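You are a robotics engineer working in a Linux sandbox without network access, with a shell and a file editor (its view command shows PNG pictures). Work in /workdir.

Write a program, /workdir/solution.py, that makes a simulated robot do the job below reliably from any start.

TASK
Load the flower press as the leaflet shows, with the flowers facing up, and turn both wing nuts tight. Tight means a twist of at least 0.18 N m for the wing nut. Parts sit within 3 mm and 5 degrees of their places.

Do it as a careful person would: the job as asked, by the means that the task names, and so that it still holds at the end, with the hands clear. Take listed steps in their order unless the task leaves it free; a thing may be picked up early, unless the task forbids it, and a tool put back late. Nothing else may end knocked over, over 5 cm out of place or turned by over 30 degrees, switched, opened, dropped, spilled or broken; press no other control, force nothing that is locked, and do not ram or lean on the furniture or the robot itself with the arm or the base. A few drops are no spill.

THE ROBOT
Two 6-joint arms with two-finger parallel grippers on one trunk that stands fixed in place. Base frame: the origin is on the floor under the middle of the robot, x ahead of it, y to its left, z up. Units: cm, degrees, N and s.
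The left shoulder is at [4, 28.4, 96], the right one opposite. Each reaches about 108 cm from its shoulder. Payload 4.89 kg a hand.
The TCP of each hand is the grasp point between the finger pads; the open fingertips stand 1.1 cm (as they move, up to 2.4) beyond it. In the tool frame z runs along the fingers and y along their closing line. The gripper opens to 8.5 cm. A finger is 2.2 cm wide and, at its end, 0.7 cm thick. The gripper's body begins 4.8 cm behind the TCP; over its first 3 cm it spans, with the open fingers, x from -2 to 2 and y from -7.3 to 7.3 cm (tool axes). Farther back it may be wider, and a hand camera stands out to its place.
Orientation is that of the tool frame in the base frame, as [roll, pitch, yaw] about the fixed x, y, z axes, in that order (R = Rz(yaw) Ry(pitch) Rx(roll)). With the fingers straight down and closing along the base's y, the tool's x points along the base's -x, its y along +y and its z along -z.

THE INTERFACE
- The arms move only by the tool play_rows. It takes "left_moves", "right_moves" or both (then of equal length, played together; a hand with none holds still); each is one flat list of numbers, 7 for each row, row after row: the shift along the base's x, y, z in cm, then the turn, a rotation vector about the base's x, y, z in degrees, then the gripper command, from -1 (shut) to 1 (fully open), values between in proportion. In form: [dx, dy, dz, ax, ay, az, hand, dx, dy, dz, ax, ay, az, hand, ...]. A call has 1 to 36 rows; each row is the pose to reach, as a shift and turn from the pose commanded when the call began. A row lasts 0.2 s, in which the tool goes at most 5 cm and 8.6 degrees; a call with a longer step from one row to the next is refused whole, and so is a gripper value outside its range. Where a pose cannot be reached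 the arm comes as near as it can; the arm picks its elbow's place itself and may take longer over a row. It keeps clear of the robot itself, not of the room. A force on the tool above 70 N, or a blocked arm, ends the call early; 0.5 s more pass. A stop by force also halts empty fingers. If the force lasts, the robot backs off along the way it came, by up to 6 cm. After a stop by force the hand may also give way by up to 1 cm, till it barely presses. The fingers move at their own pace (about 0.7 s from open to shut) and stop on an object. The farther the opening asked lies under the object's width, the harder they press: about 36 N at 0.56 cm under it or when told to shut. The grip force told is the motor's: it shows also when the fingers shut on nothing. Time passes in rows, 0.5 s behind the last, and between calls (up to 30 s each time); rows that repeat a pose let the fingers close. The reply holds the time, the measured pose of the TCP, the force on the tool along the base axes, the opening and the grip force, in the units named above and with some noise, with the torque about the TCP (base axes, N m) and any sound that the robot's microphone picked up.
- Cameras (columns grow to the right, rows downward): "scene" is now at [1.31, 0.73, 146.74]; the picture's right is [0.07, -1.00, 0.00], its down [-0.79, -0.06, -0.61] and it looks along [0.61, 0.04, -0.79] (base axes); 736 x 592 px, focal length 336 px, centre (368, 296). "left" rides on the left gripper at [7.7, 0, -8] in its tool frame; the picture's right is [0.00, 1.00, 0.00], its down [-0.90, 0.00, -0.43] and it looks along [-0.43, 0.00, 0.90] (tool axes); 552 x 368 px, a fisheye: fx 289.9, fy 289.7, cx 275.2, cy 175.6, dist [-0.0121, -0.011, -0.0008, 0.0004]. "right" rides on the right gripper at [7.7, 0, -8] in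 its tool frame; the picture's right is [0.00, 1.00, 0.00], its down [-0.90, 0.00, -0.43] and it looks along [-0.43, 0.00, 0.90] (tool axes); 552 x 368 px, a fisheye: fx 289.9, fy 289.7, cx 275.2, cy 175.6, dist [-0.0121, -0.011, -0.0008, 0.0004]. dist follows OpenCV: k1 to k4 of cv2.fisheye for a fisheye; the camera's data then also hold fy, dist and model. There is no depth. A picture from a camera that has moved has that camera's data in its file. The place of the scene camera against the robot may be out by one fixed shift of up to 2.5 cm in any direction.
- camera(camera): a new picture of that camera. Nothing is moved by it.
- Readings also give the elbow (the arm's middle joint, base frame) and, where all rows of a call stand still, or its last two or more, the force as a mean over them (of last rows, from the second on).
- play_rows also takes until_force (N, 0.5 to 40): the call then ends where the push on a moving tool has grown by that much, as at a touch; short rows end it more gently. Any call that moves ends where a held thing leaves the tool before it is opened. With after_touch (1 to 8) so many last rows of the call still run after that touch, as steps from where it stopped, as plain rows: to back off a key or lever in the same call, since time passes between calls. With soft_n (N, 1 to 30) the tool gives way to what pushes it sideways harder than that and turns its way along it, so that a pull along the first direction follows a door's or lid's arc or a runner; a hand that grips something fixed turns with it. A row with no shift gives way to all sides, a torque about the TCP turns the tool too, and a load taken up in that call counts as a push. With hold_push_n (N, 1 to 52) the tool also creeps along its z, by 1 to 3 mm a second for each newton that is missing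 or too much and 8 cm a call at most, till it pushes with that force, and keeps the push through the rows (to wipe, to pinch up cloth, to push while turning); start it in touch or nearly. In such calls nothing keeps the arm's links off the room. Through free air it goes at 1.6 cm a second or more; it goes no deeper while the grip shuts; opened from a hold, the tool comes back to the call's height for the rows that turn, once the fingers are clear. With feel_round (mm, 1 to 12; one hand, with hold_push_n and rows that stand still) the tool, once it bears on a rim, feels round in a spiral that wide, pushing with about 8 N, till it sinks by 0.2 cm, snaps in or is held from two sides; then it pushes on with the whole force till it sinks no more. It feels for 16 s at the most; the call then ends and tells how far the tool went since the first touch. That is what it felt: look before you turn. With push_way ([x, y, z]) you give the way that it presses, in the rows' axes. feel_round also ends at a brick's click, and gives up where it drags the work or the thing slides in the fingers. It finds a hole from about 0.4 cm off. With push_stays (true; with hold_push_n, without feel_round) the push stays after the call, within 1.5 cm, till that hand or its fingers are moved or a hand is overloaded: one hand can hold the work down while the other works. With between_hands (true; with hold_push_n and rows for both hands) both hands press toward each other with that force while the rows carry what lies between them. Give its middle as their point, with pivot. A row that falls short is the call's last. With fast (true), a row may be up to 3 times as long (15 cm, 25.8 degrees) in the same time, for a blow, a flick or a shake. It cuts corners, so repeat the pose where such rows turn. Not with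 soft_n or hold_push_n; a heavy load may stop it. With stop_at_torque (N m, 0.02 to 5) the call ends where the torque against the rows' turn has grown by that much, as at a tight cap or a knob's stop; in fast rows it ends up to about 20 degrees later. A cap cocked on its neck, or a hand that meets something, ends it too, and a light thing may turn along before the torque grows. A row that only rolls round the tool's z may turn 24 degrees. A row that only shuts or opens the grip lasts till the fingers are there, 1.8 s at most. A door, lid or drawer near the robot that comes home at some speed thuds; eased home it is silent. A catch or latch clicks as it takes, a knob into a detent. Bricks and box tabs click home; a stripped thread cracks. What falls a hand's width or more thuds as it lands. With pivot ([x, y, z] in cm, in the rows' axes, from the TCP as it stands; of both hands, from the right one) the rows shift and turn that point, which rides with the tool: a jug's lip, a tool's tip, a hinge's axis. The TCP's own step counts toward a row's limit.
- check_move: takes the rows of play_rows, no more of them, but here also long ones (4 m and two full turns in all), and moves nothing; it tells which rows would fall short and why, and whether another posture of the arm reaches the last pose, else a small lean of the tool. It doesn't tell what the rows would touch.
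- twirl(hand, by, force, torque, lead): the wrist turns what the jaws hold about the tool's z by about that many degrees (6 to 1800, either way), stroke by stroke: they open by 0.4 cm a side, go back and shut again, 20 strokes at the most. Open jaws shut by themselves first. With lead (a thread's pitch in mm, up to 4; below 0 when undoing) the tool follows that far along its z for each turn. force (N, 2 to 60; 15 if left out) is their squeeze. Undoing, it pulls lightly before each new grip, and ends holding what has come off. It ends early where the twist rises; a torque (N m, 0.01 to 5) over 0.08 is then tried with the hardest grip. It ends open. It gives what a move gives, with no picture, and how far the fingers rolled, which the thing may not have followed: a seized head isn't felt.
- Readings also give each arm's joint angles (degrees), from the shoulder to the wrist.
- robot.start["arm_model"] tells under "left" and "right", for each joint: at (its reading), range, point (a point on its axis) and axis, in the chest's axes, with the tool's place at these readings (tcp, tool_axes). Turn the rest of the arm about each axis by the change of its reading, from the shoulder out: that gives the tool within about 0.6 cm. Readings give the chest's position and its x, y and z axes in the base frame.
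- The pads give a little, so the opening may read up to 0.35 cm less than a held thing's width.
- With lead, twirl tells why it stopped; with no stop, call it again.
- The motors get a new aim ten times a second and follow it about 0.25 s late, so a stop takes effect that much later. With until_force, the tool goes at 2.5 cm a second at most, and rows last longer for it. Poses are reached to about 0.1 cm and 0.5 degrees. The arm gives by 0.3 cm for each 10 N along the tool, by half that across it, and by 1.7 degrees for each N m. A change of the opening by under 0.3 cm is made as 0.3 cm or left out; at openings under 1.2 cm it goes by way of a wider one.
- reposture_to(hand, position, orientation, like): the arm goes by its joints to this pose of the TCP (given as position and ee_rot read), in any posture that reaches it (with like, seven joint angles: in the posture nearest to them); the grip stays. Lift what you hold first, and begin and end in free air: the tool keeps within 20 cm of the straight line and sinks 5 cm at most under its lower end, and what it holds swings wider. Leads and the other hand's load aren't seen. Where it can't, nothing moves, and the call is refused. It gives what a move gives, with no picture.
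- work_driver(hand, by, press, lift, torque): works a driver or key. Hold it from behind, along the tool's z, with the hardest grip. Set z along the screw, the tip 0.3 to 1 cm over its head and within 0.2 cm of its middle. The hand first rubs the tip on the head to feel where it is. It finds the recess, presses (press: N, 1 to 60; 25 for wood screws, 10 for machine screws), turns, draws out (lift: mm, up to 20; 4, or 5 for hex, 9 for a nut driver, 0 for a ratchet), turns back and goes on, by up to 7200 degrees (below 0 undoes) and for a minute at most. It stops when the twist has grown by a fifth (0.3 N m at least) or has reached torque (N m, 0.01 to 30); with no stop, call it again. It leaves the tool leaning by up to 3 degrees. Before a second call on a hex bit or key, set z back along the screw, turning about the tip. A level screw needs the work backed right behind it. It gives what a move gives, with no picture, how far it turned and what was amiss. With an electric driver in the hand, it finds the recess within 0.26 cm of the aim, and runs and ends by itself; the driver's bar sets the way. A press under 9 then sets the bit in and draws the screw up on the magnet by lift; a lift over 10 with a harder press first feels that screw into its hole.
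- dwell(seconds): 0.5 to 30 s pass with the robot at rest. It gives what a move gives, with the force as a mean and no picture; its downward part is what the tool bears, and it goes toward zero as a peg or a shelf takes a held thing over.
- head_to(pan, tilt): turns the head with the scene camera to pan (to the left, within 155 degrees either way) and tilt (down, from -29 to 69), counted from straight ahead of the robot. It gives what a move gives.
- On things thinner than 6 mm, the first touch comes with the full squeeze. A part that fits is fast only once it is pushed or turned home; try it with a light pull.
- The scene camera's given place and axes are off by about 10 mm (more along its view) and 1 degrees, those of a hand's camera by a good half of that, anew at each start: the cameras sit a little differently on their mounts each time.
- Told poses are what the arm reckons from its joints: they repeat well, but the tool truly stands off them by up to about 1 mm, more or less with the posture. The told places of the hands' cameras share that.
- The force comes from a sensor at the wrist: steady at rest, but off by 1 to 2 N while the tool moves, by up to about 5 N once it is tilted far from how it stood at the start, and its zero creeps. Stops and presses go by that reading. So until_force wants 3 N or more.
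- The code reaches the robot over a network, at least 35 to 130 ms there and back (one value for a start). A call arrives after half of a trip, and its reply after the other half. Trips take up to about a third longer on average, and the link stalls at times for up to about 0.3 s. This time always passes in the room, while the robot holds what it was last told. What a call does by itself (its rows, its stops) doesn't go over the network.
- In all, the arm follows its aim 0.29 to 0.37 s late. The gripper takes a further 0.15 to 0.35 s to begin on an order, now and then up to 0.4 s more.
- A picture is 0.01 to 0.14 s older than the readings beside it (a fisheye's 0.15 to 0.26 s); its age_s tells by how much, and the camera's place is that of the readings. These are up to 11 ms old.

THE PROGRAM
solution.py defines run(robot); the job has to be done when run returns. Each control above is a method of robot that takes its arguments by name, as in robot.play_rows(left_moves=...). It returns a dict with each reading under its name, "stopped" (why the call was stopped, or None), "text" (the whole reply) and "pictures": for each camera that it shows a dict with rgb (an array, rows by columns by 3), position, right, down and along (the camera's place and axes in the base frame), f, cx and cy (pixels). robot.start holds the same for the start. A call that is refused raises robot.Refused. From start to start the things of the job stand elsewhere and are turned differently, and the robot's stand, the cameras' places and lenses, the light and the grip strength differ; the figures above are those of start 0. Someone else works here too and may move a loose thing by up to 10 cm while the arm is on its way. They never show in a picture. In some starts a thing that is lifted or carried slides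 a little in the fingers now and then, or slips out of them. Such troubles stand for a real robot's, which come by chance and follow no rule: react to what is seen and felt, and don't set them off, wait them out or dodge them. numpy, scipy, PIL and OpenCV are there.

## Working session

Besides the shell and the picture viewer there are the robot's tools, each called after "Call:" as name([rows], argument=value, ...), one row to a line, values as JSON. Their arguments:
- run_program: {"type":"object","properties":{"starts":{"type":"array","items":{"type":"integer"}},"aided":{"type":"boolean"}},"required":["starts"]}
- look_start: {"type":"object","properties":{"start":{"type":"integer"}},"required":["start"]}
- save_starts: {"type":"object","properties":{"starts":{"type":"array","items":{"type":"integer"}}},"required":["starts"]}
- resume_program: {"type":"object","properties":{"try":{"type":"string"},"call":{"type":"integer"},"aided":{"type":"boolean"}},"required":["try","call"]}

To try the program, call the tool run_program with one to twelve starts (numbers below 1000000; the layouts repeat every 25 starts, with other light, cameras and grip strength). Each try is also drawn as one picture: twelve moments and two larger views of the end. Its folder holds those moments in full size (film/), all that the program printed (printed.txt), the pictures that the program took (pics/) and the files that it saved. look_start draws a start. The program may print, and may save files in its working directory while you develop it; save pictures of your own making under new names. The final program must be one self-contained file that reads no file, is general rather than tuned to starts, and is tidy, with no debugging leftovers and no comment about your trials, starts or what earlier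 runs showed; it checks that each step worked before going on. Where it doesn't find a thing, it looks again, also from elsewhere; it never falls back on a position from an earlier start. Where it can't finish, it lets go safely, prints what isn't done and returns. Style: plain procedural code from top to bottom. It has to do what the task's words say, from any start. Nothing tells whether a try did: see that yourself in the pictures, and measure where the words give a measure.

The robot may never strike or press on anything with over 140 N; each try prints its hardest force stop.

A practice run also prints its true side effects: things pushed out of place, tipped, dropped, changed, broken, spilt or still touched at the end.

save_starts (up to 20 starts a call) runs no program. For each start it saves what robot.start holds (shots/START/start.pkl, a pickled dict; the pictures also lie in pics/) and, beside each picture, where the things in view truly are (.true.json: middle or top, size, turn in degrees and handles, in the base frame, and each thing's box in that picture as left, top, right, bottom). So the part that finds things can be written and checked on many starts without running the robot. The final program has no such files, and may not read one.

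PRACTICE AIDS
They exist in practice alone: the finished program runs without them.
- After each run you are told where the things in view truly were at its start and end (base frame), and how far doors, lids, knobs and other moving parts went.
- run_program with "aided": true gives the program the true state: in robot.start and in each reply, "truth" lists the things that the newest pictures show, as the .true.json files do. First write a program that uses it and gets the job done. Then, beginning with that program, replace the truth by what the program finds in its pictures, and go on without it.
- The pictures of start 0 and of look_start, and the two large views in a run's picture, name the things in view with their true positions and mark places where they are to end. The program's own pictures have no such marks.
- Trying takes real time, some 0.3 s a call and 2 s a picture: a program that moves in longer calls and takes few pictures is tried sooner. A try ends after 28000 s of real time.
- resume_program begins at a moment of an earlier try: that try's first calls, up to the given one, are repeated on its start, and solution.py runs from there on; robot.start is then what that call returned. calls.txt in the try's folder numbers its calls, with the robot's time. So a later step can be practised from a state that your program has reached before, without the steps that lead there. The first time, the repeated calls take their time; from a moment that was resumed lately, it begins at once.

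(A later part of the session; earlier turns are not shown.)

```bash
cd /workdir && ls runs | tail -14 && cat lg.sh && tail -40 runs/044_start311/log.txt | cut -c1-220
```

```text
043_start258
043_start259
044_start300
044_start301
044_start302
044_start303
044_start304
044_start305
044_start306
044_start307
044_start308
044_start309
044_start310
044_start311
#!/bin/bash
# lg.sh run start from to : compact log
awk "/$3/{p=1} p{print} /$4/{if(p)exit}" runs/$1_start$2/log.txt | grep -v "fit_base\|recover recovered\|Trying again: stopped\|find_small" | sed 's/; the commanded pose is now the measured one//; s/stopped in row/row/' | cut -c1-${5:-165}
Trying again: the yellow is out of reach
[192 p47] recover recovered
[194 p48] spot_card yellow True [58.88, 49.73, 75.92] y-45.66 t0.0 no truth
Trying again: the yellow is out of reach
[197 p48] recover recovered
[199 p49] spot_card yellow True [58.87, 49.72, 75.95] y-44.97 t0.0 no truth
Trying again: the yellow is out of reach
[202 p49] recover recovered
[204 p50] spot_card yellow True [58.81, 49.65, 75.96] y-45.32 t0.0 no truth
Trying again: the yellow is out of reach
[207 p50] recover recovered
[210 p51] spot_card yellow True [58.86, 49.68, 75.97] y-45.23 t0.0 no truth
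Trying again: the yellow is out of reach
[213 p51] recover recovered
[215 p52] spot_card yellow True [58.82, 49.68, 75.94] y-45.25 t0.0 no truth
Trying again: the yellow is out of reach
[218 p52] recover recovered
[220 p53] spot_card yellow True [58.84, 49.76, 75.95] y-45.72 t0.0 no truth
Trying again: the yellow is out of reach
[223 p53] recover recovered
[225 p54] spot_card yellow True [58.87, 49.69, 75.94] y-44.95 t0.0 no truth
Trying again: the yellow is out of reach
[228 p54] recover recovered
[230 p55] spot_card yellow True [58.84, 49.66, 75.99] y-45.31 t0.0 no truth
Trying again: the yellow is out of reach
[233 p55] recover recovered
[236 p56] spot_card yellow True [58.81, 49.69, 75.96] y-45.24 t0.0 no truth
Trying again: the yellow is out of reach
[239 p56] recover recovered
[241 p57] spot_card yellow True [58.85, 49.69, 75.97] y-45.24 t0.0 no truth
Trying again: the yellow is out of reach
[244 p57] recover recovered
[246 p58] spot_card yellow True [58.87, 49.77, 75.96] y-45.62 t0.0 no truth
Trying again: the yellow is out of reach
[249 p58] recover recovered
[251 p59] spot_card yellow True [58.88, 49.72, 75.92] y-44.87 t0.0 no truth
Trying again: the yellow is out of reach
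[254 p59] recover recovered
Stopped: the yellow is out of reach. Not done: loading layer 5 (yellow), loading layer 6 (plain), loading layer 7 (plate), fitting a washer, fitting a washer, screwing a nut on, screwing a nut on, tightening a nut, tight
[255 p59] real time 1264 cpu 153
```

```bash
cd /workdir && cat src/g_layers.py src/e_survey.py
```

```text
# ---------------------------------------------------------------- the layers

CARD_SPREAD = 7.2


def roll_of(card):
    """How far a layer leans sideways, where that is too far for fingers square to it; else 0."""
    roll = np.degrees(np.arctan2(card.pose[2, 1], card.pose[2, 2]))
    return roll if abs(roll) > 9 else 0.0


def unrolled(card):
    """In a layer's frame, the frame that is level across it and lies at the height of its lower edge."""
    roll, (_, width, thick) = roll_of(card), size_of(card.kind)
    return shift(Z * thick / 2) @ twist(-X * roll) @ shift(-Z * (width * abs(sind(roll)) + thick * cosd(roll)) / 2)


def card_grip(card, yaw, tilt=0.0, lean=0.0, offset=0.0):
    """The tool's pose in a layer's frame for a grip across its width, as deep as the board allows."""
    room = (card.pose @ unrolled(card))[2, 3] - W.top + 0.05 - 1.1 * abs(sind(tilt)) - 3.4 * abs(sind(lean))
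    depth = min(0.75 - size_of(card.kind)[2], room)
    grip = level(-Z * depth, yaw) @ shift(X * (offset - 1.0)) @ down(0, tilt, lean) @ shift(-Z * tip(BLOTTER[1]))
    return unrolled(card) @ grip


def on_rack(card):
    return tilt_of(card.pose) < 2.5 and any(
        abs(off[0]) < 3 and abs(off[1]) < 1.5 and abs(off[2]) < 0.25
        for off in (carried(inv(rack), place(card.pose)) for rack in W.racks))


def on_stack(card):
    """Whether a layer has both its holes on the bolts and is too far down to be taken alone."""
    off = inv(W.base) @ card.pose
    return norm(place(off)[:2]) < 0.6 and abs(off[1, 0]) < sind(3) and abs(off[2, 3] - stack_height()) < 0.6


def plan_direct(card):
    """The best way to carry a layer straight onto the bolts: cost, hand, grip and the way round.

    A blotter that lies flat is pinched best with the corners of tilted fingers.
    """
    best = np.inf, None, None, None
    liked = 0 if on_rack(card) or card.kind == "plate" else 16
    for offset, tilt, hand, yaw in product((0, -2.5, 2.5, -5, 5), (0, -8, 8, -16, 16), HANDS, (0, 180)):
        grip = card_grip(card, yaw, tilt, 0, offset)
        cost = abs(abs(tilt) - liked) / 6 + abs(offset) + 0.3 * (hand != W.worker)
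        if cost < best[0]:
            cost += grip_cost(hand, card, card.pose @ grip, CARD_SPREAD)
            for way in (0, 180):
                there = strain_at(hand, W.base @ level(Z * stack_height(), way) @ grip, 9)
                best = cheapest([best, (cost + there + (way != W.way), hand, grip, way)])
    return best


def plan_staging(card):
    """The best way to bring a far or leaning layer to an empty rack first: cost, hand, grip and its pose there."""
    racks = [(plan_direct(SimpleNamespace(kind=card.kind, pose=rack))[0], rack) for rack in empty_racks(but=card)]
    best = np.inf, None, None, None
    for lean, offset, tilt, hand, yaw in product((0, -5, 5), (0, -3, -5, 4, 7), (0, -10, 10, -20, 20, -27), HANDS, (0, 180)):
        grip = card_grip(card, yaw, tilt, lean, offset)
        cost = 4 + abs(tilt) / 12 + abs(lean) / 3 + abs(offset) / 4
        cost += grip_cost(hand, card, card.pose @ grip, CARD_SPREAD, 4) if cost < best[0] else np.inf
        for onward, rack in racks:
            if cost + onward < best[0]:
                goal = rack @ inv(unrolled(card))
                best = cheapest([best, (cost + onward + strain_at(hand, goal @ grip), hand, grip, goal)])
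    return best


def note_card(card, view, pose):
    """Takes over a measured pose, keeping the layer's way round."""
    pose = pose @ twist(Z * 180 * (pose[:3, 0] @ card.pose[:3, 0] < 0))
    card.pose, card.lost = pose if tilt_of(pose) > 2.5 else level(place(pose), yaw_of(pose)), False
    card.overturned = card.kind != "plain" and blank(view, pose, size_of(card.kind))
    survey_obstacles()


def fit_card(view, card, guesses):
    """A layer's pose near the guesses, however it leans, and the share of its outline seen; none if of another kind."""
    outline = card_outline(card.kind)
    pose, share = best_fit([view], guesses, outline, (2, 2, 0.5, 0.5, 2, 5))
    if share < 0.9 or not on_rack(SimpleNamespace(pose=pose)):
        leaning = [guess @ twist(lean) for lean in (0 * X, 10 * Y, -10 * Y, 14 * X, -14 * X) for guess in (pose, guesses[0])]
        pose, share = best_fit([view], leaning, outline, (2, 2, 1.5, 8, 8, 5), reaches=(0.8, 0.5, 0.3, 0.2, 0.12), needed=90)
    return pose, share * (kind_of(view, pose, size_of(card.kind)) == card.kind)


def spot_card(card, view, centre, radius, enough=0.85):
    """Looks through a picture for a layer, wherever it may lie; True if it is there."""
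    known = [one.pose for one in loose(*ORDER) if one is not card]
    known += [W.base @ shift(Z * (stack_height() - BLOTTER[2]))] * (W.stack[-1:] == [card.kind])
    best = None, 0.0
    for height in (1.4, 0.4, 2.7, 4.0, 5.5):
        for guess in find_oblongs(view, centre * (1, 1, 0) + Z * (W.top + height), radius, BLOTTER, least=2.2):
            if best[1] < 0.9 and kind_of(view, guess, BLOTTER) == card.kind:
                pose, share = fit_card(view, card, [guess @ shift(X * along) for along in (0, 0.9, -0.9)])
                if all(norm(place(pose) - place(one)) > 1.5 or abs(pose[:3, 0] @ one[:3, 1]) > 0.2 for one in known):
                    best = max(best, (pose, share), key=lambda found: found[1])
    if best[1] > enough:
        note_card(card, view, best[0])
    return best[1] > enough


def search_card(card):
    """Looks for a layer that is not where it was, first nearby from several sides and then all over the board."""
    targets = [place(card.pose)] * 3 + list(carried(W.board, list(product((0, -24, 24), (-6, 6), [0]))))
    for count, target in enumerate(targets):
        hand = nearer_hand(target)
        with suppress(Trouble):
            view = look_at(hand, target, 30, yaws_from(hand) + 60, FULL_OPEN)
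            if spot_card(card, view, target, 22, 0.85 if count < 2 else 0.72):
                return
    raise Trouble(f"the {card.kind} layer is not in sight")


def sight_card(hand, card, grasp):
    """Measures a layer from close above; True if it lies where and as it was thought to."""
    before, overturned = card.pose, card.overturned
    yaws = swing_and_yaw(grasp)[1] + np.array([0, 30, -30, 180, 90, -90])
    view = look_at(hand, place(card.pose), 19, yaws, FULL_OPEN, ahead=22)
    pose, share = fit_card(view, card, [card.pose @ shift(aside) for aside in tries_round(0.7)[1:6]])
    if share > (0.85 if on_rack(card) else 0.7):
        note_card(card, view, pose)
        off = inv(before) @ card.pose
        return norm(place(off)) < 1.5 and norm(turn_of(off)) < 8 and card.overturned == overturned
    card.lost = not spot_card(card, view, place(card.pose), 12)
    return False


def thread_card(hand, way):
    """Puts the held layer's holes over the bolts and lets it down onto the stack."""
    for aside in tries_round(0.13)[:6]:
        line_up(hand, level(aside + Z * (BOLT_TOP + 0.5), way))
        grip, over = W.held.grip, W.aim[hand]
        if not lift(hand, -1.5, step=0.1, until_force=10):
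            check_grip(look(hand))
            if abs(turn_of(inv(grip) @ W.held.grip)[1]) < 2.5:
                W.held.grip = grip
                lower_onto(hand, shift(Z * (stack_height() - BOLT_TOP - 0.5)) @ over @ grip, W.top + stack_height())
                W.spread = 6.8
                let_go(hand, Z * 6)
                return
        move(hand, shift(Z * 3) @ over, step=1.0)
    raise Trouble("the layer's holes miss the bolts")


def confirm_card(hand, card, way):
    """Checks from above that the layer lies flat on the stack, and counts it as loaded."""
    seat = level(Z * stack_height(), way)
    view = look_at(hand, place(W.base @ seat), 19, None, FULL_OPEN, ahead=22)
    W.stack.append(card.kind)
    try:
        if measure_base(hand, view):
            view = look_at(hand, place(W.base @ seat), 19, None, FULL_OPEN, ahead=22)
        pose, share = fit([view], W.base @ seat, card_outline(card.kind), (1, 1, 0.5, 0.5, 2, 3), (0.25, 0.2, 0.12))
        off = inv(W.base @ seat) @ pose
        if share < 0.6 or norm(place(off)[:2]) > 0.35 or abs(off[2, 3]) > 0.5 or tilt_of(off) > 2.5:
            raise Trouble(f"the {card.kind} layer does not lie on the stack")
    except Trouble:
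        W.stack.pop()
        card.lost = True
        raise
    W.way = way
    forget(card)


def plan_handover(giver, card):
    """Where to hold a layer on edge between the arms: cost, its pose with the other face up, and the taker's grip."""
    back = shift(Z * size_of(card.kind)[2]) @ twist(X * 180)
    side, held_at = W.arm[giver].side, carried(inv(card.grip), Z * tip(BLOTTER[1]))[0]
    aloft = SimpleNamespace(kind=card.kind, pose=shift(Z * 200))
    plans = []
    for ahead, high, heading, spin, yaw in product((48, 56), (30, 38), (-30, 30), range(0, 360, 45), (0, 180)):
        pose = level((ahead, 0, W.top + high), heading) @ twist(-X * 90 * side) @ twist(Z * spin)
        grip = card_grip(aloft, yaw, offset=1 + cosd(yaw) * (held_at - np.copysign(4.5, held_at)))
        poses = ((giver, pose @ inv(card.grip)), (other(giver), pose @ back @ grip))
        cost = sum(strain(hand, at @ shift(-Z * away)) + wrist_cost(hand, at) for hand, at in poses for away in (0, 10))
        plans.append((cost, pose, back, grip))
    return cheapest(plans)


def turn_over(giver):
    """Hands the held layer to the other hand, which takes it from its other face and lays it on a rack."""
    card, taker = W.held, other(giver)
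    check_grip(look(giver))
    cost, pose, back, grip = plan_handover(giver, card)
    if np.isinf(cost):
        raise Trouble("the hands can't meet")
    travel(giver, pose @ inv(card.grip))
    settle(giver, pose @ inv(card.grip))
    grasp = pose @ back @ grip
    play(taker, route(taker, grasp @ shift(-Z * 10), CARD_SPREAD), CARD_SPREAD)
    try:
        settle(taker, grasp @ shift(-Z * 2.5))
        if not move(taker, grasp, step=0.3, until_force=6):
            set_opening(taker, BLOTTER[1] - 0.8)
        if holding(taker, BLOTTER[1]):
            W.worker, card.grip = taker, inv(grip)
    finally:
        idle = other(W.worker)
        set_opening(idle, CARD_SPREAD)
        move(idle, W.aim[idle] @ shift(-Z * 10), step=2)
    card.lost = True
    set_down(W.worker)


def load_layer(kind):
    """One go at bringing a layer of a kind onto the stack; False if it only got nearer."""
    for card in loose(kind):
        if card.lost:
            search_card(card)
        if on_stack(card):
            top = carried(W.base, Z * (stack_height() + size_of(kind)[2]))
            card.lost = not press_flat(nearer_hand(top), top)
            if not card.lost:
                W.stack.append(kind)
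                forget(card)
                survey_obstacles()
            return not card.lost
    cards = [card for card in loose(kind) if not on_rack(card)] or loose(kind)
    plans = [(*plan_direct(card), card, True) for card in cards if not roll_of(card) and not card.overturned]
    if not plans or cheapest(plans)[0] > 4:
        plans += [(*plan_staging(card), card, False) for card in cards]
    cost, hand, grip, goal, card, direct = cheapest(plans)
    if np.isinf(cost) or abs(roll_of(card)) > 26 or (misses_at(card) % 3 == 2 and not on_rack(card)):
        card.lost = True
        return shove(card)
    if not sight_card(hand, card, card.pose @ grip):
        return False
    roll = abs(roll_of(card))
    take(hand, card, card.pose @ grip, CARD_SPREAD, BLOTTER[1] * cosd(roll) + size_of(kind)[2] * sind(roll))
    if direct:
        thread_card(hand, goal)
        confirm_card(hand, card, goal)
    elif card.overturned and not roll:
        turn_over(hand)
    else:
        set_down(hand, goal)
    return direct


# ---------------------------------------------------------------- finding the kit

def cards_in(view, centre, radius):
    """The layers that a picture shows around a point, with their tops at about that point's height."""
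    cards = []
    for pose in find_oblongs(view, centre, radius, BLOTTER):
        kind = kind_of(view, pose, BLOTTER)
        if kind:
            guesses = [pose @ shift(X * along) for along in (0, 0.9, -0.9)]
            pose, share = best_fit([view], guesses, card_outline(kind), (2, 2, 0.8, 2, 2, 5), needed=100)
            if share > 0.88 and kind_of(view, pose, size_of(kind)) == kind:
                sight = place(pose) - place(view.pose)
                cards.append(SimpleNamespace(kind=kind, pose=pose, lost=False, overturned=False,
                                             merit=-sight[2] / norm(sight) ** 2))
    return cards


def fit_base(view, pose, height_freedom=0.1):
    """Fits the outline of the press, as far as the layers on it and a held part leave it in sight."""
    held = [] if W.held is None else [box(view.tool @ W.held.grip @ shift(-Z * 0.2), size_of(W.held.kind) + 0.4)]
    freedom = (2, 2, height_freedom, 0.02, 0.02, 5)
    for outline, reaches, margin in ((press_outline, (0.6, 0.35), -0.2), (base_outline, (0.2, 0.12), 0.4)):
        view.covers = held + [box(pose, (*BLOTTER[:2] + margin, stack_height() - 0.05))] * bool(W.stack)
        pose, share = fit([view], pose, outline, freedom, reaches, needed=24, apart=True)
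    view.covers = held
    if W.stack:
        share = min(share, 0.15 + fit([view], pose, top_outline, freedom, (0.25, 0.12), needed=24)[1])
    view.covers = []
    return level(place(pose), yaw_of(pose)), share


def base_near(view, pose, height_freedom=0.1):
    """The best fit of the press from first guesses round a pose."""
    best = pose, -1.0
    for aside in tries_round(0.45)[1:6]:
        if best[1] < 0.9:
            best = max(best, fit_base(view, pose @ shift(aside), height_freedom), key=lambda found: found[1])
    return best


def base_in(view, centre, radius):
    """The pose of the press's base, if a picture shows it, or the layer on top of it, around a point."""
    best = None, 0.72
    for size in [BASE] + [np.append(BLOTTER[:2], stack_height())] * bool(W.stack):
        for guess in find_oblongs(view, centre * (1, 1, 0) + Z * (W.top + size[2]), radius, size, least=2.2):
            if best[1] < 0.9 and all(norm(place(guess) - place(rack)) > 8 for rack in W.racks):
                pose, share = base_near(view, guess, 0.3 if W.stack else 0.8)
                if share > best[1] and (W.stack or kind_of(view, pose, BASE) == "plate"):
                    best = pose, share
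    return best[0]


def note_base(pose):
    """Takes over a measured pose, keeping the base's way round."""
    W.base = level((*place(pose)[:2], W.top), yaw_of(pose) + 180 * (pose[:3, 0] @ W.base[:3, 0] < 0))
    W.astray = False
    survey_obstacles()


def search_base(hand):
    """Looks for the press from higher and higher up."""
    for height in (26, 30, 34, 40):
        with suppress(Trouble):
            view = look_at(hand, place(W.base), height, yaws_from(hand) + 70, None if W.held else FULL_OPEN)
            pose = base_in(view, place(W.base), height - 8)
            if pose is not None:
                return note_base(pose)
    raise Trouble("the press is not in sight")


def note_cards(view):
    """Adds the layers that a picture shows to what is known; of two sightings of one, the closer counts."""
    for card in cards_in(view, place(view.pose) * (1, 1, 0) + Z * (W.top + RAIL[2] + BLOTTER[2]), 48):
        same = [known for known in W.loose if norm(place(known.pose) - place(card.pose)) < 6]
        if all(card.merit > known.merit for known in same):
            W.loose = [known for known in W.loose if all(known is not one for one in same)] + [card]


def facing(pose):
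    """The same oblong's pose with its y axis pointing away from the robot."""
    return pose if pose[:2, 1] @ place(pose)[:2] > 0 else pose @ twist(Z * 180)


def find_cards():
    """Looks from high up, from more and more places, till all layers are seen; gives the views."""
    scene = W.robot.start["pictures"]["scene"]
    eye, along = np.array(scene["position"]), np.array(scene["along"])
    centre = eye + along * (W.top - eye[2]) / min(along[2], -0.5)
    views = [make_view(W.robot.start["pictures"][hand], hand) for hand in HANDS]
    for W.top in W.top + np.array([0, -4, 4, -8, 8, 0]):
        for view in views:
            note_cards(view)
        if W.loose:
            break
    for count, (side, ahead) in enumerate([(20, 0), (0, 12), (0, -12), (32, -10), (32, 10), (10, 20)]):
        for hand in HANDS:
            yaw = yaw_of(facing(W.loose[0].pose)) if W.loose else -90 - 30 * count
            target = carried(level(centre, yaw), (-side * W.arm[hand].side, ahead, 0))
            with suppress(Trouble):
                views.append(look_at(hand, target, 40, yaw + 90 + np.array([0, 30, -30]), FULL_OPEN))
                note_cards(views[-1])
        if all(len(loose(kind)) >= ORDER.count(kind) for kind in ORDER):
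            return views
    raise Trouble("not all layers are in sight")


def lay_out_board():
    """The layers' racks fill the board's corners: that gives the board's place. The press stands between them."""
    cards = [card for kind in set(ORDER)
             for card in sorted(loose(kind), key=lambda card: -card.merit)[:ORDER.count(kind)]]
    heading = np.degrees(np.angle(sum(np.exp(2j * np.radians(yaw_of(card.pose))) for card in cards))) / 2
    spots = carried(twist(-Z * heading), [place(card.pose) for card in cards])
    middle = carried(twist(Z * heading), (spots.min(0) + spots.max(0)) / 2)
    W.board = facing(level((*middle[:2], W.top), heading))
    for card in cards:
        yaw = yaw_of(card.pose) + 180 * (card.pose[:3, 0] @ W.board[:3, 0] < 0)
        card.pose = level((*place(card.pose)[:2], W.top + RAIL[2]), yaw)
    W.loose, W.racks = cards, [card.pose for card in cards]
    W.base = W.board
    search_base(nearer_hand(place(W.board)))


def adjust(hand, seen):
    """Fits the camera's seat on its hand and the layers' poses together to the edges seen."""
    def residuals(trial):
        for view, _, _ in seen:
            view.pose = view.told @ nudge(trial[1:7])
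        poses = {index: W.loose[index].pose @ nudge(trial[7 + 6 * rank:]) for rank, index in enumerate(used)}
        return trial[0] + np.concatenate([misses(view, poses[index], edges) for view, index, edges in seen])

    used = sorted({index for _, index, _ in seen})
    freedom = np.array([0.3, 0.5, 0.5, 0.5, 0.6, 0.6, 0.6] + [2, 2, 2, 0.1, 0.1, 3] * len(used))
    free = np.concatenate([[0], W.mount[hand], np.zeros(6 * len(used))])
    for scale in (8.0, 2.0, 0.7):
        free = descend(residuals, free, freedom, np.concatenate([edges.sizes for _, _, edges in seen]), scale)
    W.mount[hand] = free[1:7]
    for rank, index in enumerate(used):
        W.loose[index].pose = W.loose[index].pose @ nudge(free[7 + 6 * rank:])
    return [W.loose[index] for index in used]


def cards_seen(hand, views, centre):
    """The edges of the known layers around a point in each of the views."""
    seen = []
    for view in views:
        view.pose = view.told @ nudge(W.mount[hand])
        found = cards_in(view, centre + Z * BLOTTER[2], 14)
        for index, card in enumerate(W.loose):
            if norm(place(card.pose) - centre) < 12:
                same = [one.pose for one in found if norm(place(one.pose) - place(card.pose)) < 3.5]
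                guess = shift(place(same[0])) @ axes(card.pose) if same else card.pose
                pose, share = fit([view], guess, card_outline(card.kind), (2, 2, 1, 2, 2, 3), needed=90)
                if share > 0.9:
                    seen.append((view, index, crossings(view, pose, card_outline(card.kind), 0.12)))
    return seen


def calibrate(hand):
    """Finds how a camera sits on its hand from views of some layers in many poses; gives the board's height."""
    def discomfort(card):
        return (abs(norm((place(card.pose) - W.arm[hand].root)[:2]) - 55)
                + 1.5 * abs(carried(inv(W.board), place(card.pose))[1] + 3) + 30 * (card.kind == "plate"))

    for card in sorted(W.loose, key=discomfort)[:4]:
        centre, views = place(card.pose), []
        heading = yaw_ahead(hand, centre)
        for yaw, tilt, height in ((140, -22, 17), (90, 14, 20), (45, -24, 24), (0, 18, 17), (0, -20, 15),
                                  (-45, 0, 22), (-90, -24, 16), (-140, 12, 22)):
            with suppress(Trouble):
                views.append(look_at(hand, centre, height, heading + yaw + np.array([0, 20, -20]), FULL_OPEN,
                                     ahead=18, tilts=(tilt, 0)))
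        for enough in (2, 3, 6):
            seen = cards_seen(hand, views, centre)
            if len({id(view) for view, _, _ in seen}) < enough:
                break
            used = adjust(hand, seen)
        else:
            return min(one.pose[2, 3] for one in used) - RAIL[2]
    raise Trouble(f"the {hand} camera could not be calibrated")


def survey():
    """Finds the board, the base and the layers, and calibrates both hand cameras on them."""
    views = find_cards()
    lay_out_board()
    W.top = np.mean([calibrate(hand) for hand in HANDS])
    for card in W.loose:
        card.merit /= 2
    for view in views:
        view.pose = view.told @ nudge(W.mount[view.hand])
        note_cards(view)
    lay_out_board()
```

```bash
cd /workdir && head -75 runs/044_start311/log.txt | cut -c1-200; cat dry.py; ls runs | grep -E "start(11|36|61|111|211|236)$"
```

```text
[25 p11] calibrate left top 74.95 mount [0.46, -0.26, -0.52, -0.43, -0.22, 1.05]
[49 p21] calibrate right top 74.89 mount [0.06, 0.36, 0.38, -0.15, 0.18, 0.0]
[53 p23] survey [('yellow', [58.9, 49.7]), ('blue', [88.9, 4.3]), ('plain', [41.0, 31.9]), ('plain', [53.0, 43.7]), ('plain', [80.2, -37.7]), ('pink', [47.0, 37.8]), ('plate', [84.7, 0.4])] base [72.2
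[56 p24] sight_card left pink True [46.96, 37.79, 75.96] y-45.31 t0.0 no truth
[64 p24] take left pink w5.4 f20.7 tilt 0 q[-12.0, 11.0, 0.0, 136.0, 147.0, 90.0, 122.0]
[67 p25] check_grip pink d[0.1, 0.01, -0.01] [0.0, 0.1, -0.1] world [68.92, 22.23, 84.03] y44.81 t0.1 no truth
[72 p26] check_grip pink d[0.01, 0.01, -0.04] [0.0, -0.3, 0.0] world [72.14, 25.47, 80.23] y-45.51 t0.2 no truth
[77 p27] load_layer pink -> True at 252.3
[79 p28] sight_card left plain True [52.89, 43.72, 75.99] y-45.29 t0.0 no truth
[85 p28] take left plain w5.4 f20.5 tilt 0 q[-18.0, 17.0, 0.0, 126.0, 144.0, 90.0, 117.0]
[88 p29] check_grip plain d[-0.0, 0.01, -0.07] [0.0, 0.4, 0.2] world [68.84, 22.08, 84.09] y44.39 t0.5 no truth
[94 p30] check_grip plain d[0.02, -0.01, 0.02] [0.0, -0.1, -0.0] world [72.2, 25.5, 80.23] y-45.01 t0.1 no truth
[99 p31] load_layer plain -> True at 302.8
[106 p31] shove blue to [91.01, 2.19, 75.92] y-46.15 t0.0
[106 p31] load_layer blue -> False at 322.9
[108 p32] spot_card blue True [93.3, 4.21, 75.72] y-41.01 t0.0 no truth
[110 p33] sight_card left blue True [93.15, 4.18, 76.14] y-40.99 t0.0 no truth
[119 p33] take left blue w5.4 f20.8 tilt 16 q[13.0, 67.0, 0.0, 40.0, 121.0, 83.0, -27.0]
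[121 p34] check_grip blue d[-0.04, 0.07, -0.02] [-0.1, -1.5, -0.2] world [68.7, 21.98, 83.81] y-134.86 t14.4 no truth
[125 p35] check_grip blue d[0.03, -0.04, 0.12] [0.1, 1.1, 0.4] world [72.15, 25.47, 80.14] y-45.60 t1.2 no truth
[130 p36] load_layer blue -> True at 370.7
[133 p37] sight_card left plain True [41.01, 31.85, 75.92] y-45.32 t0.0 no truth
[139 p37] take left plain w5.4 f20.2 tilt 0 q[-4.0, 6.0, 0.0, 143.0, 149.0, 90.0, 131.0]
[142 p38] check_grip plain d[0.03, 0.01, -0.03] [0.0, 0.2, 0.1] world [68.85, 22.22, 84.05] y44.78 t0.2 no truth
[147 p39] check_grip plain d[0.01, -0.01, -0.01] [0.0, -0.2, 0.0] world [72.21, 25.54, 80.28] y-45.22 t0.4 no truth
[152 p40] load_layer plain -> True at 422.9
Trying again: the yellow is out of reach
[155 p40] recover recovered
[158 p41] spot_card yellow True [58.81, 49.7, 75.97] y-45.24 t0.0 no truth
Trying again: the yellow is out of reach
[161 p41] recover recovered
[163 p42] spot_card yellow True [58.84, 49.67, 75.96] y-45.27 t0.0 no truth
Trying again: the yellow is out of reach
[166 p42] recover recovered
[168 p43] spot_card yellow True [58.87, 49.74, 75.96] y-45.63 t0.0 no truth
Trying again: the yellow is out of reach
[171 p43] recover recovered
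[173 p44] spot_card yellow True [58.9, 49.74, 75.96] y-44.96 t0.0 no truth
Trying again: the yellow is out of reach
[176 p44] recover recovered
[178 p45] spot_card yellow True [58.84, 49.67, 75.99] y-45.31 t0.0 no truth
Trying again: the yellow is out of reach
[181 p45] recover recovered
[184 p46] spot_card yellow True [58.8, 49.71, 75.93] y-45.23 t0.0 no truth
Trying again: the yellow is out of reach
[187 p46] recover recovered
[189 p47] spot_card yellow True [58.83, 49.68, 75.93] y-45.25 t0.0 no truth
Trying again: the yellow is out of reach
[192 p47] recover recovered
[194 p48] spot_card yellow True [58.88, 49.73, 75.92] y-45.66 t0.0 no truth
Trying again: the yellow is out of reach
[197 p48] recover recovered
[199 p49] spot_card yellow True [58.87, 49.72, 75.95] y-44.97 t0.0 no truth
Trying again: the yellow is out of reach
[202 p49] recover recovered
[204 p50] spot_card yellow True [58.81, 49.65, 75.96] y-45.32 t0.0 no truth
Trying again: the yellow is out of reach
[207 p50] recover recovered
[210 p51] spot_card yellow True [58.86, 49.68, 75.97] y-45.23 t0.0 no truth
Trying again: the yellow is out of reach
[213 p51] recover recovered
[215 p52] spot_card yellow True [58.82, 49.68, 75.94] y-45.25 t0.0 no truth
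Trying again: the yellow is out of reach
[218 p52] recover recovered
[220 p53] spot_card yellow True [58.84, 49.76, 75.95] y-45.72 t0.0 no truth
Trying again: the yellow is out of reach
[223 p53] recover recovered
[225 p54] spot_card yellow True [58.87, 49.69, 75.94] y-44.95 t0.0 no truth
Trying again: the yellow is out of reach
[228 p54] recover recovered
[230 p55] spot_card yellow True [58.84, 49.66, 75.99] y-45.31 t0.0 no truth
Trying again: the yellow is out of reach
[233 p55] recover recovered
[236 p56] spot_card yellow True [58.81, 49.69, 75.96] y-45.24 t0.0 no truth
Trying again: the yellow is out of reach
"""Dry run: perfect kinematics, vision answers with the belief."""
import pickle,json,time,sys,os
exec(open('final.py').read())
class Fake:
    def __init__(s,st): s.start=st; s.rows=0; s.calls=0; s.state={k:v for k,v in st.items() if k!='pictures'}
    def play_rows(s,**kw):
        for h in HANDS:
            if h+'_moves' in kw:
                r=np.array(kw[h+'_moves']).reshape(-1,7); p=W.aim[h]; q=shift(place(p)+r[-1,:3])@twist(r[-1,3:6])@axes(p)
                prev=np.zeros(7)
                for x in r:
                    assert norm(x[:3]-prev[:3])<=5.001*(3 if kw.get('fast') else 1),(x,prev)
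                    a=norm(turn_of(twist(x[3:6])@twist(-prev[3:6]))); assert a<=8.601*(3 if kw.get('fast') else 1) or (a<=24 and norm(x[:3]-prev[:3])<.05),(a,x,prev); prev=x
                s.state[h+'_position']=place(q).tolist(); s.state[h+'_ee_rot']=Rotation.from_matrix(q[:3,:3]).as_euler('xyz',degrees=True).tolist()
                s.state[h+'_gripper_width']=(r[-1,6]+1)*4.25; s.rows+=len(r)
        s.calls+=1
        return dict(s.state,stopped=None,text='')
def layout(s):
    st=pickle.load(open(f'shots/{s}/start.pkl','rb')); th={}
    for c in ['scene','left','right']:
        for t in json.load(open(f'shots/{s}/pics/000_{c}.true.json'))['things']: th[(t['name'],tuple(t['centre']))]=t
    begin(Fake(st)); th=list(th.values())
    pl=[t for t in th if t['name']=='press plate'][0]; B=level((*pl['centre'][:2],75),pl['yaw'])@shift((-26.5,4.1,0))
    cards=[SimpleNamespace(kind=k,pose=B@shift((x,y,1)),merit=1) for k,x,y in [('plain',-26.5,-12.5),('pink',-26.5,-4.1),('plain',-26.5,4.3),('yellow',-26.5,12.7),('plate',26.5,-4.1),('blue',26.5,4.3),('plain',26.5,12.7)]]
    b=[t for t in th if t['name']=='press base'][0]
    return th,B,cards,level((*b['centre'][:2],75),b['yaw'])
def replay(path, mount=None):
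    s=pickle.load(open(path,'rb')); vars(W).update(pickle.loads(s['W'])); W.reply=s['reply']
    if mount is not None: W.mount[s['hand']]=np.array(mount)
    v=make_view(s['pic'],s['hand']); v.rgb=s['pic']['rgb']; v.truth=s['truth']; v.hand=s['hand']; v.ctx=s['ctx']; return v
013_start11
037_start211
042_start236
```

```bash
cd /workdir && for s in 300 301 302 303 304 305 306 307 308 309 310; do echo "== $s"; grep -E "Trying|STOP|NOTE|tighten|real time" runs/044_start$s/log.txt | cut -c1-170; done
```

```text
== 300
[273 p66] STOP stopped in row 5 (right hand): the held thing left the tool; the commanded pose is now the measured one
Trying again: stopped in row 5 (right hand): the held thing left the tool; the commanded pose is now the measured one
[544 p84] tighten 1 -> True at 1214.8
[560 p85] tighten -1 -> True at 1244.1
[572 p86] tighten 1 -> True at 1269.6
[573 p86] real time 3759 cpu 91
== 301
[233 p55] STOP stopped in row 2 (right hand): it sank and bears again, or is held from two sides; the commanded pose is now the measured one
[600 p99] tighten 1 -> True at 1409.6
[614 p100] tighten -1 -> False at 1434.8
[628 p101] tighten -1 -> True at 1462.2
[642 p103] tighten 1 -> True at 1491.2
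[643 p103] real time 4095 cpu 102
== 302
[244 p58] STOP stopped in row 2 (right hand): it sank and bears again, or is held from two sides; the commanded pose is now the measured one
[513 p81] tighten 1 -> False at 1224.9
[527 p82] tighten 1 -> True at 1253.5
[543 p83] tighten -1 -> False at 1289.9
[556 p84] tighten -1 -> True at 1316.0
[571 p85] tighten 1 -> True at 1350.3
[572 p85] real time 3902 cpu 93
== 303
[525 p80] tighten 1 -> True at 1231.3
[540 p81] tighten -1 -> True at 1259.9
[551 p82] tighten 1 -> True at 1282.2
[552 p82] real time 3753 cpu 94
== 304
[210 p52] STOP stopped in row 2 (right hand): it sank and bears again, or is held from two sides; the commanded pose is now the measured one
[231 p57] STOP stopped in row 14 (right hand): the held thing left the tool; the commanded pose is now the measured one
Trying again: stopped in row 14 (right hand): the held thing left the tool; the commanded pose is now the measured one
Trying again: the fingers did not catch the washer's rim
[259 p62] STOP stopped in row 3 (left hand): the held thing left the tool; the commanded pose is now the measured one
[268 p64] STOP stopped in row 4 (left hand): the held thing left the tool; the commanded pose is now the measured one
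[277 p65] STOP stopped in row 2 (left hand): it sank and bears again, or is held from two sides; the commanded pose is now the measured one
[565 p84] tighten 1 -> True at 1294.0
[585 p85] tighten -1 -> True at 1329.9
[597 p86] tighten 1 -> True at 1352.1
[598 p86] real time 3920 cpu 91
== 305
[581 p94] tighten 1 -> True at 1373.8
[601 p95] tighten -1 -> True at 1408.9
[612 p96] tighten 1 -> True at 1428.2
[613 p96] real time 4154 cpu 100
== 306
[246 p57] STOP stopped in row 21 (right hand): the held thing left the tool; the commanded pose is now the measured one
[246 p57] NOTE heard: thud
Trying again: stopped in row 21 (right hand): the held thing left the tool; the commanded pose is now the measured one
[260 p60] STOP stopped in row 3 (right hand): the held thing left the tool; the commanded pose is now the measured one
Trying again: the fingers did not catch the washer's rim
[557 p85] tighten 1 -> True at 1335.2
[575 p86] tighten -1 -> False at 1375.3
[590 p87] tighten -1 -> True at 1406.7
[603 p88] tighten 1 -> True at 1436.3
[604 p88] real time 4020 cpu 93
== 307
[258 p63] STOP stopped in row 4 (right hand): the held thing left the tool; the commanded pose is now the measured one
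Trying again: the fingers did not get hold of the nut
[535 p80] tighten 1 -> True at 1285.1
[552 p81] tighten -1 -> True at 1317.8
[563 p82] tighten 1 -> True at 1339.2
[564 p82] real time 3741 cpu 85
== 308
[203 p47] STOP stopped in row 5 (right hand): the held thing left the tool; the commanded pose is now the measured one
Trying again: stopped in row 5 (right hand): the held thing left the tool; the commanded pose is now the measured one
[246 p56] STOP stopped in row 2 (right hand): it sank and bears again, or is held from two sides; the commanded pose is now the measured one
[536 p80] tighten 1 -> True at 1290.2
[552 p81] tighten -1 -> False at 1321.6
[577 p82] tighten -1 -> True at 1370.8
[592 p85] tighten 1 -> True at 1400.2
[593 p85] real time 3915 cpu 109
== 309
[153 p38] STOP stopped in row 12 (right hand): the held thing left the tool; the commanded pose is now the measured one
Trying again: stopped in row 12 (right hand): the held thing left the tool; the commanded pose is now the measured one
[240 p55] STOP stopped in row 2 (right hand): it sank and bears again, or is held from two sides; the commanded pose is now the measured one
[264 p60] STOP stopped in row 2 (right hand): it sank and bears again, or is held from two sides; the commanded pose is now the measured one
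[544 p79] tighten 1 -> True at 1231.5
[563 p80] tighten -1 -> True at 1267.3
[578 p81] tighten 1 -> True at 1293.8
[579 p81] real time 4001 cpu 92
== 310
Trying again: the fingers did not get hold of the nut
[532 p78] tighten 1 -> True at 1214.7
[550 p79] tighten -1 -> True at 1252.3
[561 p80] tighten 1 -> True at 1274.3
[562 p80] real time 3560 cpu 81
```

```bash
cd /workdir && cat show.py && python show.py 044_start311 2 1.4 1 2 22 23 2>&1 | tail -3; head -12 runs/044_start311/trace.txt | cut -c1-200; ls runs/044_start311/pics | head
```

```text
import sys,pickle,cv2,numpy as np
# show.py run cols scale n...
run,cols,sc=sys.argv[1],int(sys.argv[2]),float(sys.argv[3]); ims=[]
import glob
d=sorted(glob.glob(f'runs/{run}*'))[0]
for n in sys.argv[4:]:
    s=pickle.load(open(f'{d}/p{int(n):03d}.pkl','rb')); im=s['pic']['rgb'][...,::-1].copy()
    im=cv2.resize(im,None,fx=sc,fy=sc,interpolation=cv2.INTER_CUBIC if sc>1 else cv2.INTER_AREA)
    cv2.putText(im,f"{n} {s['hand']} {'/'.join(s['ctx'][-2:])}",(4,14),0,0.45,(0,255,0),1); ims.append(im)
while len(ims)%cols: ims.append(np.zeros_like(ims[0]))
cv2.imwrite('m.png',np.vstack([np.hstack(ims[i:i+cols]) for i in range(0,len(ims),cols)]))
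1 9.9s 12.1 survey [('right_moves', 17)] [43.97, -64.06, 116.0] [-179.9, 0.1, 139.7] [0.0, 1.0, 0.1] [-0.14, 0.02, -0.02] 8.53 0.1 
2 3.1s 14.8 survey [('left_moves', 10)] [49.98, 37.5, 107.05] [-179.9, 0.0, -134.3] [-0.2, -0.2, -0.1] [0.02, -0.03, 0.01] 8.53 0.0 
3 3.3s None survey [('camera', 'left')] None None None None None None 
4 5.0s 21.1 survey [('left_moves', 12)] [43.95, 63.93, 116.02] [180.0, 0.2, -139.9] [0.1, 0.0, -0.5] [0.0, 0.02, 0.0] 8.53 0.1 
5 5.2s 26.6 survey [('right_moves', 24)] [49.96, 11.2, 107.02] [179.8, -0.2, 103.1] [-0.3, 0.0, 0.3] [-0.01, -0.05, 0.0] 8.53 0.2 
6 2.2s None survey [('camera', 'right')] None None None None None None 
7 10.8s 37.5 survey [('right_moves', 24)] [43.97, -64.0, 115.98] [179.9, 0.0, 139.9] [-0.3, 0.6, 0.2] [-0.09, -0.03, 0.02] 8.53 0.0 
8 4.8s 41.8 survey [('left_moves', 18)] [46.41, 9.87, 105.66] [-180.0, 33.8, 169.9] [2.5, 1.3, 0.2] [-0.15, 0.34, -0.09] 8.53 0.0 
9 3.2s None survey [('camera', 'left')] None None None None None None 
10 5.9s 47.9 survey/calibrate [('left_moves', 23)] [40.33, 36.64, 82.7] [-180.0, -22.0, -76.6] [1.4, -0.3, 0.7] [0.05, 0.22, -0.02] 8.53 0.1 
11 3.4s None survey/calibrate [('camera', 'left')] None None None None None None 
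12 3.1s 51.3 survey/calibrate [('left_moves', 13)] [40.69, 28.45, 90.13] [180.0, 14.2, -106.5] [0.7, 0.9, -0.4] [-0.1, 0.09, 0.0] 8.53 0.1 
000_left.json
000_left.png
000_right.json
000_right.png
000_scene.json
000_scene.png
004_left.json
004_left.png
009_right.json
009_right.png
```

```bash
cd /workdir && cat src/c_vision.py
```

```text
# ---------------------------------------------------------------- pictures

def project(view, points):
    local = (np.asarray(points, float) - place(view.pose)) @ view.pose[:3, :3]
    radius = np.hypot(local[..., 0], local[..., 1]) + 1e-12
    angle = np.arctan2(radius, local[..., 2])
    bent = angle * np.polyval(view.lens, angle * angle)
    return view.centre + view.focal * local[..., :2] * (bent / radius)[..., None]


def sight_lines(view, pixels):
    flat = (pixels - view.centre) / view.focal
    angle = bent = norm(flat, axis=-1, keepdims=True) + 1e-12
    for _ in range(6):
        angle = bent / np.polyval(view.lens, angle * angle)
    return np.concatenate([flat * np.sin(angle) / bent, np.cos(angle)], -1) @ view.pose[:3, :3].T


def pick_pixels(image, pixels):
    spots = pixels.astype(np.float32).reshape(-1, pixels.shape[-2], 2)
    values = cv2.remap(image, spots[..., 0], spots[..., 1], cv2.INTER_LINEAR, borderValue=(np.nan,) * 3)
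    return values.reshape(*pixels.shape[:-1], *image.shape[2:])


def sample(view, points):
    return pick_pixels(view.tint, project(view, points))


def top_view(view, centre, radius, pitch):
    """The picture laid out on a level square around a point, and the points of that square."""
    steps = np.arange(-int(radius / pitch), int(radius / pitch) + 1) * pitch
    points = centre + steps[None, :, None] * X + steps[:, None, None] * Y
    return sample(view, points), points


def hand_boxes(tool, width):
    """What hides the view: palm, fingers and their links."""
    boxes = [(tool @ shift(-Z * 9.4), np.array([3.0, 7.0, 3.0])), (tool @ shift(-Z * 6.0), np.array([2.0, 7.0, 1.3]))]
    for side in (-1, 1):
        boxes += [(tool @ shift((0, side * (width / 2 + 0.65), tip(width) - 2.2)), np.array([1.25, 0.75, 2.3])),
                  (tool @ shift((0, side * (width / 2 + 1.6), tip(width) - 5.4)), np.array([1.9, 1.7, 2.3])),
                  (tool @ shift((0, side * (width / 4 + 3.0), tip(width) - 7.0)), np.array([1.9, 2.8, 1.7]))]
    return boxes


def make_view(picture, hand):
    """A hand's picture as log brightness, red/green and green/blue, blank where the hand hides it."""
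    told = shift(carried(measured(hand), CAMERA))
    frame = np.array([picture["right"], picture["down"], picture["along"]]).T
    told[:3, :3] = Rotation.from_matrix(frame).as_matrix()
    red, green, blue = np.log(picture["rgb"].astype(np.float32) + 6).transpose(2, 0, 1)
    view = SimpleNamespace(
        hand=hand, told=told, pose=told @ nudge(W.mount[hand]), tool=measured(hand), covers=[],
        focal=np.array([picture["f"], picture["fy"]]), centre=np.array([picture["cx"], picture["cy"]]),
        lens=[*picture["dist"][::-1], 1.0], tint=np.dstack([(red + green + blue) / 3, red - green, green - blue]))
    pixels = np.dstack(np.meshgrid(np.arange(red.shape[1]), np.arange(red.shape[0])))[::2, ::2]
    hidden = screened(place(view.pose), 30 * sight_lines(view, pixels), hand_boxes(view.tool, opening(hand)))
    view.tint[cv2.resize(hidden.astype(np.uint8), red.shape[::-1]) > 0] = np.nan
    return view


def look(hand):
    return make_view(W.robot.camera(camera=hand)["pictures"][hand], hand)


def vantage(hand, target, height, yaws, ahead=12.0, tilts=(0, -12, 12, -24, 24, 34)):
    """The easiest pose that has the camera that high over a target, which lies that far ahead of the fingers' line."""
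    best = np.inf, None
    for tilt, lean, (rank, yaw) in product(tilts, (0, -12, 12), enumerate(yaws)):
        cost = abs(tilt - tilts[0]) / 8 + abs(lean) / 6 + rank / 20
        if cost >= best[0]:
            continue
        pose = down(yaw, tilt, lean)
        sight = carried(pose, (-sind(ahead), 0, cosd(ahead)))
        pose = shift(target + sight * height / sight[2] - carried(pose, CAMERA)) @ pose
        parts = carried(pose, np.vstack([fingers(0.0), fingers(FULL_OPEN), load(hand)]))
        if gaps(parts, W.obstacles).min() > 1.2:
            best = cheapest([best, (cost + strain(hand, pose), pose)])
    return best


def yaws_from(hand):
    """All headings, the nearest to the hand's present one first."""
    return swing_and_yaw(W.aim[hand])[1] + np.array([0, 30, -30, 60, -60, 90, -90, 120, -120, 150, -150, 180])


def look_at(hand, target, height, yaws=None, width=None, **how):
    """Takes a picture of a target from about that high, or from higher where the hand has no room."""
    for rise in (0, 3, 7):
        cost, pose = vantage(hand, target, height + rise, yaws_from(hand) if yaws is None else yaws, **how)
        if np.isfinite(cost):
            travel(hand, pose, width)
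            return look(hand)
    raise Trouble(f"the {hand} camera can't get there")


def look_round(hand, target, yaw, turns):
    """Close pictures of a small thing from several sides."""
    views = []
    for turn in turns:
        with suppress(Trouble):
            views.append(look_at(hand, target, 14, yaw + turn + np.array([0, 25, -25, 50, -50]), FULL_OPEN, ahead=27))
    if len(views) < 2:
        raise Trouble(f"the {hand} camera can't get round it")
    return views


def nearer_hand(target):
    return min(HANDS, key=lambda hand: vantage(hand, target, 22, yaws_from(hand))[0] + 0.5 * (hand != W.worker))


# ---------------------------------------------------------------- outlines

def box_outline(size, eye):
    """Points on a box's silhouette from an eye in its frame, with their outward and running directions."""
    rows = []
    for axis, sign in product((0, 1), (-1, 1)):
        outward, running = sign * np.eye(3)[axis], np.eye(3)[1 - axis]
        height = 0.0 if eye @ outward > size[axis] / 2 else size[2]
        half = size[1 - axis] / 2 - 0.2
        for along in np.linspace(-half, half, 36):
            rows.append([outward * size[axis] / 2 + running * along + Z * height, outward, running])
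    return np.array(rows)


def circle_outline(centre, radius, count, sign=1):
    return np.stack([centre + radius * ring(count), sign * ring(count), np.cross(Z, ring(count))], 1)


def base_outline(eye):
    """The base's silhouette and those of its bare bolts."""
    rows = list(box_outline(BASE, eye))
    for foot in (X * side * BOLT_X for side in SIDES if side not in W.nuts):
        away = (foot - eye) * (1, 1, 0) / norm((foot - eye)[:2])
        for side, height in product(SIDES, np.linspace(max(stack_height() + 0.5, 4.3), BOLT_TOP - 0.2, 6)):
            outward = side * np.cross(Z, away)
            rows.append([foot + BOLT_RADIUS * outward + Z * height, outward, Z])
        end = circle_outline(foot + Z * (BOLT_TOP - 0.08), BOLT_RADIUS, 20)
        rows += list(end[end[:, 1] @ away > 0.5])
    return np.array(rows)


def top_outline(eye):
    """The upper edges of the top layer."""
    rows = box_outline(BLOTTER * (1, 1, 0), eye)
    rows[:, 0, 2] = stack_height()
    return rows


def press_outline(eye):
    return np.vstack([base_outline(eye)] + [top_outline(eye)] * bool(W.stack))


def card_outline(kind):
    size = size_of(kind)
    holes = [circle_outline(X * x + Z * size[2], HOLE_RADIUS, 18, -1) for x in (-BOLT_X, BOLT_X)]
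    return lambda eye: np.vstack([box_outline(size, eye), *holes])


def washer_outline(eye):
    rim = circle_outline(Z * WASHER[2], WASHER[0] / 2, 48)
    rim[:, 0, 2] *= rim[:, 1] @ eye < WASHER[0] / 2
    return rim


def crossings(view, pose, outline, reach):
    """Where the picture's edges cross an outline, and how strong they are."""
    model = outline(carried(inv(pose), place(view.pose)))
    points = carried(pose, model[:, 0])
    pixels = project(view, points)
    running = project(view, carried(pose, model[:, 0] + 0.01 * model[:, 2])) - pixels
    outward = project(view, carried(pose, model[:, 0] + 0.01 * model[:, 1])) - pixels
    running /= norm(running, axis=1, keepdims=True)
    normals = running[:, ::-1] * (1, -1)
    normals *= np.sign((normals * outward).sum(1, keepdims=True))
    span = max(2.0, reach * view.focal[0] / norm(place(pose) - place(view.pose)))
    offsets = np.arange(-int(2 * span) - 3, int(2 * span) + 4) / 2
    across = pixels[:, None] + offsets[:, None] * normals[:, None]
    profile = np.mean([pick_pixels(view.tint, across + k * running[:, None]) for k in (-1, 0, 1)], 0)
    steps = norm((profile[:, 4:] - profile[:, :-4]) * (1.0, 1.5, 1.2), axis=-1)
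    offsets = offsets[2:-2]
    seen = ~np.isnan(steps).any(1) & ~screened(place(view.pose), points - place(view.pose), view.covers)
    steps = steps[seen]
    peak = (steps * np.exp(-0.5 * (offsets / span) ** 2))[:, 1:-1].argmax(1) + 1
    before, size, after = (steps[np.arange(len(steps)), peak + k] for k in (-1, 0, 1))
    found = offsets[peak] + 0.5 * np.clip((after - before) / (2 * np.maximum(2 * size - before - after, 1e-4)), -2, 2)
    return SimpleNamespace(points=model[seen, 0], endwise=np.abs(model[seen, 1, 0]) > 0.7, normals=normals[seen],
                           pixels=pixels[seen] + found[:, None] * normals[seen], sizes=size)


def misses(view, pose, edges):
    return ((project(view, carried(pose, edges.points)) - edges.pixels) * edges.normals).sum(1)


def descend(residuals, free, freedom, sizes, scale):
    """Robust least squares, with each unknown held to about its freedom."""
    weights = np.clip(sizes / 0.15, 0, 1)
    for _ in range(4):
        miss = residuals(free)
        slopes = np.array([residuals(free + 1e-3 * unit) - miss for unit in np.eye(len(free))]).T / 1e-3
        trust = weights / (1 + (miss / scale) ** 2)
        free = free - np.linalg.solve(slopes.T @ (trust[:, None] * slopes) + np.diag(freedom ** -2.0),
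                                      slopes.T @ (trust * miss) + free / freedom ** 2)
    return free


def fit(views, pose, outline, freedom, reaches=(0.6, 0.35, 0.2, 0.12), needed=40, apart=False):
    """The pose, near the given one, whose outline lies on the pictures' edges, and the share of it that does.

    With apart, the share is that of the ends or of the sides, whichever is the lower.
    """
    def residuals(trial):
        return trial[6] + np.concatenate([misses(view, pose @ nudge(trial), edge) for view, edge in zip(views, edges)])

    free = np.zeros(7)
    for reach in reaches:
        edges = [crossings(view, pose @ nudge(free), outline, reach) for view in views]
        sizes = np.concatenate([edge.sizes for edge in edges])
        if len(sizes) < needed:
            return pose, 0.0
        free = descend(residuals, free, np.append(freedom, 0.3), sizes, max(0.5, 4 * reach))
    met = (np.abs(residuals(free)) < 1.0 + 0.3 * apart) & (sizes > 0.05)
    endwise = np.concatenate([edge.endwise for edge in edges]) & apart
    return pose @ nudge(free), min(met[group].mean() for group in (endwise, ~endwise) if group.sum() >= 8)


def best_fit(views, guesses, outline, freedom, **how):
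    """The best of the fits from several first guesses."""
    best = guesses[0], -1.0
    for guess in guesses:
        best = max(best, fit(views, guess, outline, freedom, **how), key=lambda found: found[1])
        if best[1] > 0.9:
            break
    return best


def find_oblongs(view, centre, radius, size, least=2.6):
    """Poses of level oblongs of a size whose tops lie at the centre's height, best first."""
    pitch = 0.25
    image, points = top_view(view, centre, radius + size[0] / 2 + 1, pitch)
    middle = (len(image) - 1) / 2
    half_length, half_width = (int(round(side / 2 / pitch)) for side in size[:2])
    near = norm(points - centre, axis=-1) < radius
    found = []
    for yaw in range(0, 180, 3):
        spin = cv2.getRotationMatrix2D((middle, middle), yaw, 1)
        turned = cv2.warpAffine(image, spin, image.shape[:2], borderValue=(np.nan,) * 3)
        sides = []
        for axis, half, window in ((0, half_width, (2 * half_length - 3, 1)), (1, half_length, (1, 2 * half_width - 3))):
            step = np.roll(turned, 2, axis) - np.roll(turned, -2, axis)
            known = cv2.blur(np.isfinite(step[..., 0]).astype(np.float32), window)[..., None]
            step = cv2.blur(np.nan_to_num(step).clip(-0.8, 0.8), window) / np.maximum(known, 0.6)
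            sides += [np.roll(step, -half, axis), -np.roll(step, half, axis)]
        heading = sum(sides) * np.float32((0.3, 1.5, 1.5))
        heading /= np.sqrt(np.einsum("ijk,ijk->ij", heading, heading))[..., None] + 1e-6
        votes = [np.tanh(np.einsum("ijk,ijk->ij", side, heading) / 0.2) for side in sides]
        score = (sum(votes) - np.abs(votes[0] - votes[1])) * near
        for row, column in np.argwhere((score > least) & (score == cv2.dilate(score, np.ones((9, 9), np.uint8)))):
            position = carried(level(centre, yaw), points[row, column] - centre) - Z * size[2]
            found.append((score[row, column], level(position, yaw)))
    best = []
    for _, pose in sorted(found, key=lambda option: -option[0]):
        if all(norm(place(pose) - place(kept)) > 3.0 for kept in best):
            best.append(pose)
    return best


def kind_of(view, pose, size):
    """The kind of layer whose colour and print an oblong has, or None."""
    outline = box_outline(size * (1, 1, 0), Z)
    rim = sample(view, carried(pose, outline[:, 0] - 0.35 * outline[:, 1] + Z * size[2]))
    middle = sample(view, carried(pose, list(product(np.linspace(-6, 6, 25), (-0.8, 0, 0.8), size[2:]))))
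    rim, middle = (values[np.isfinite(values).all(1), 1:] for values in (rim, middle))
    if len(rim) < 40 or len(middle) < 12:
        return None
    colour = np.median(rim, 0)
    looks = np.append(colour, np.percentile(norm(middle - colour, axis=1), 70))
    unlike, kind = cheapest((norm((looks - usual) * (1.0, 0.6, 0.2)), kind) for kind, usual in LOOKS.items())
    return kind if unlike < 0.25 else None


def blank(view, pose, size):
    """Whether a layer shows no print: its middle looks like its margins."""
    face = sample(view, carried(pose, list(product(np.linspace(-5, 5, 21), (-2.4, 2.4, -0.8, 0, 0.8), size[2:]))))
    face = face.reshape(21, 5, 3)
    contrast = norm(face[:, 2:] - face[:, :2].mean(1, keepdims=True), axis=-1)
    return np.isfinite(contrast).sum() > 30 and np.nanpercentile(contrast, 70) < 0.33
```

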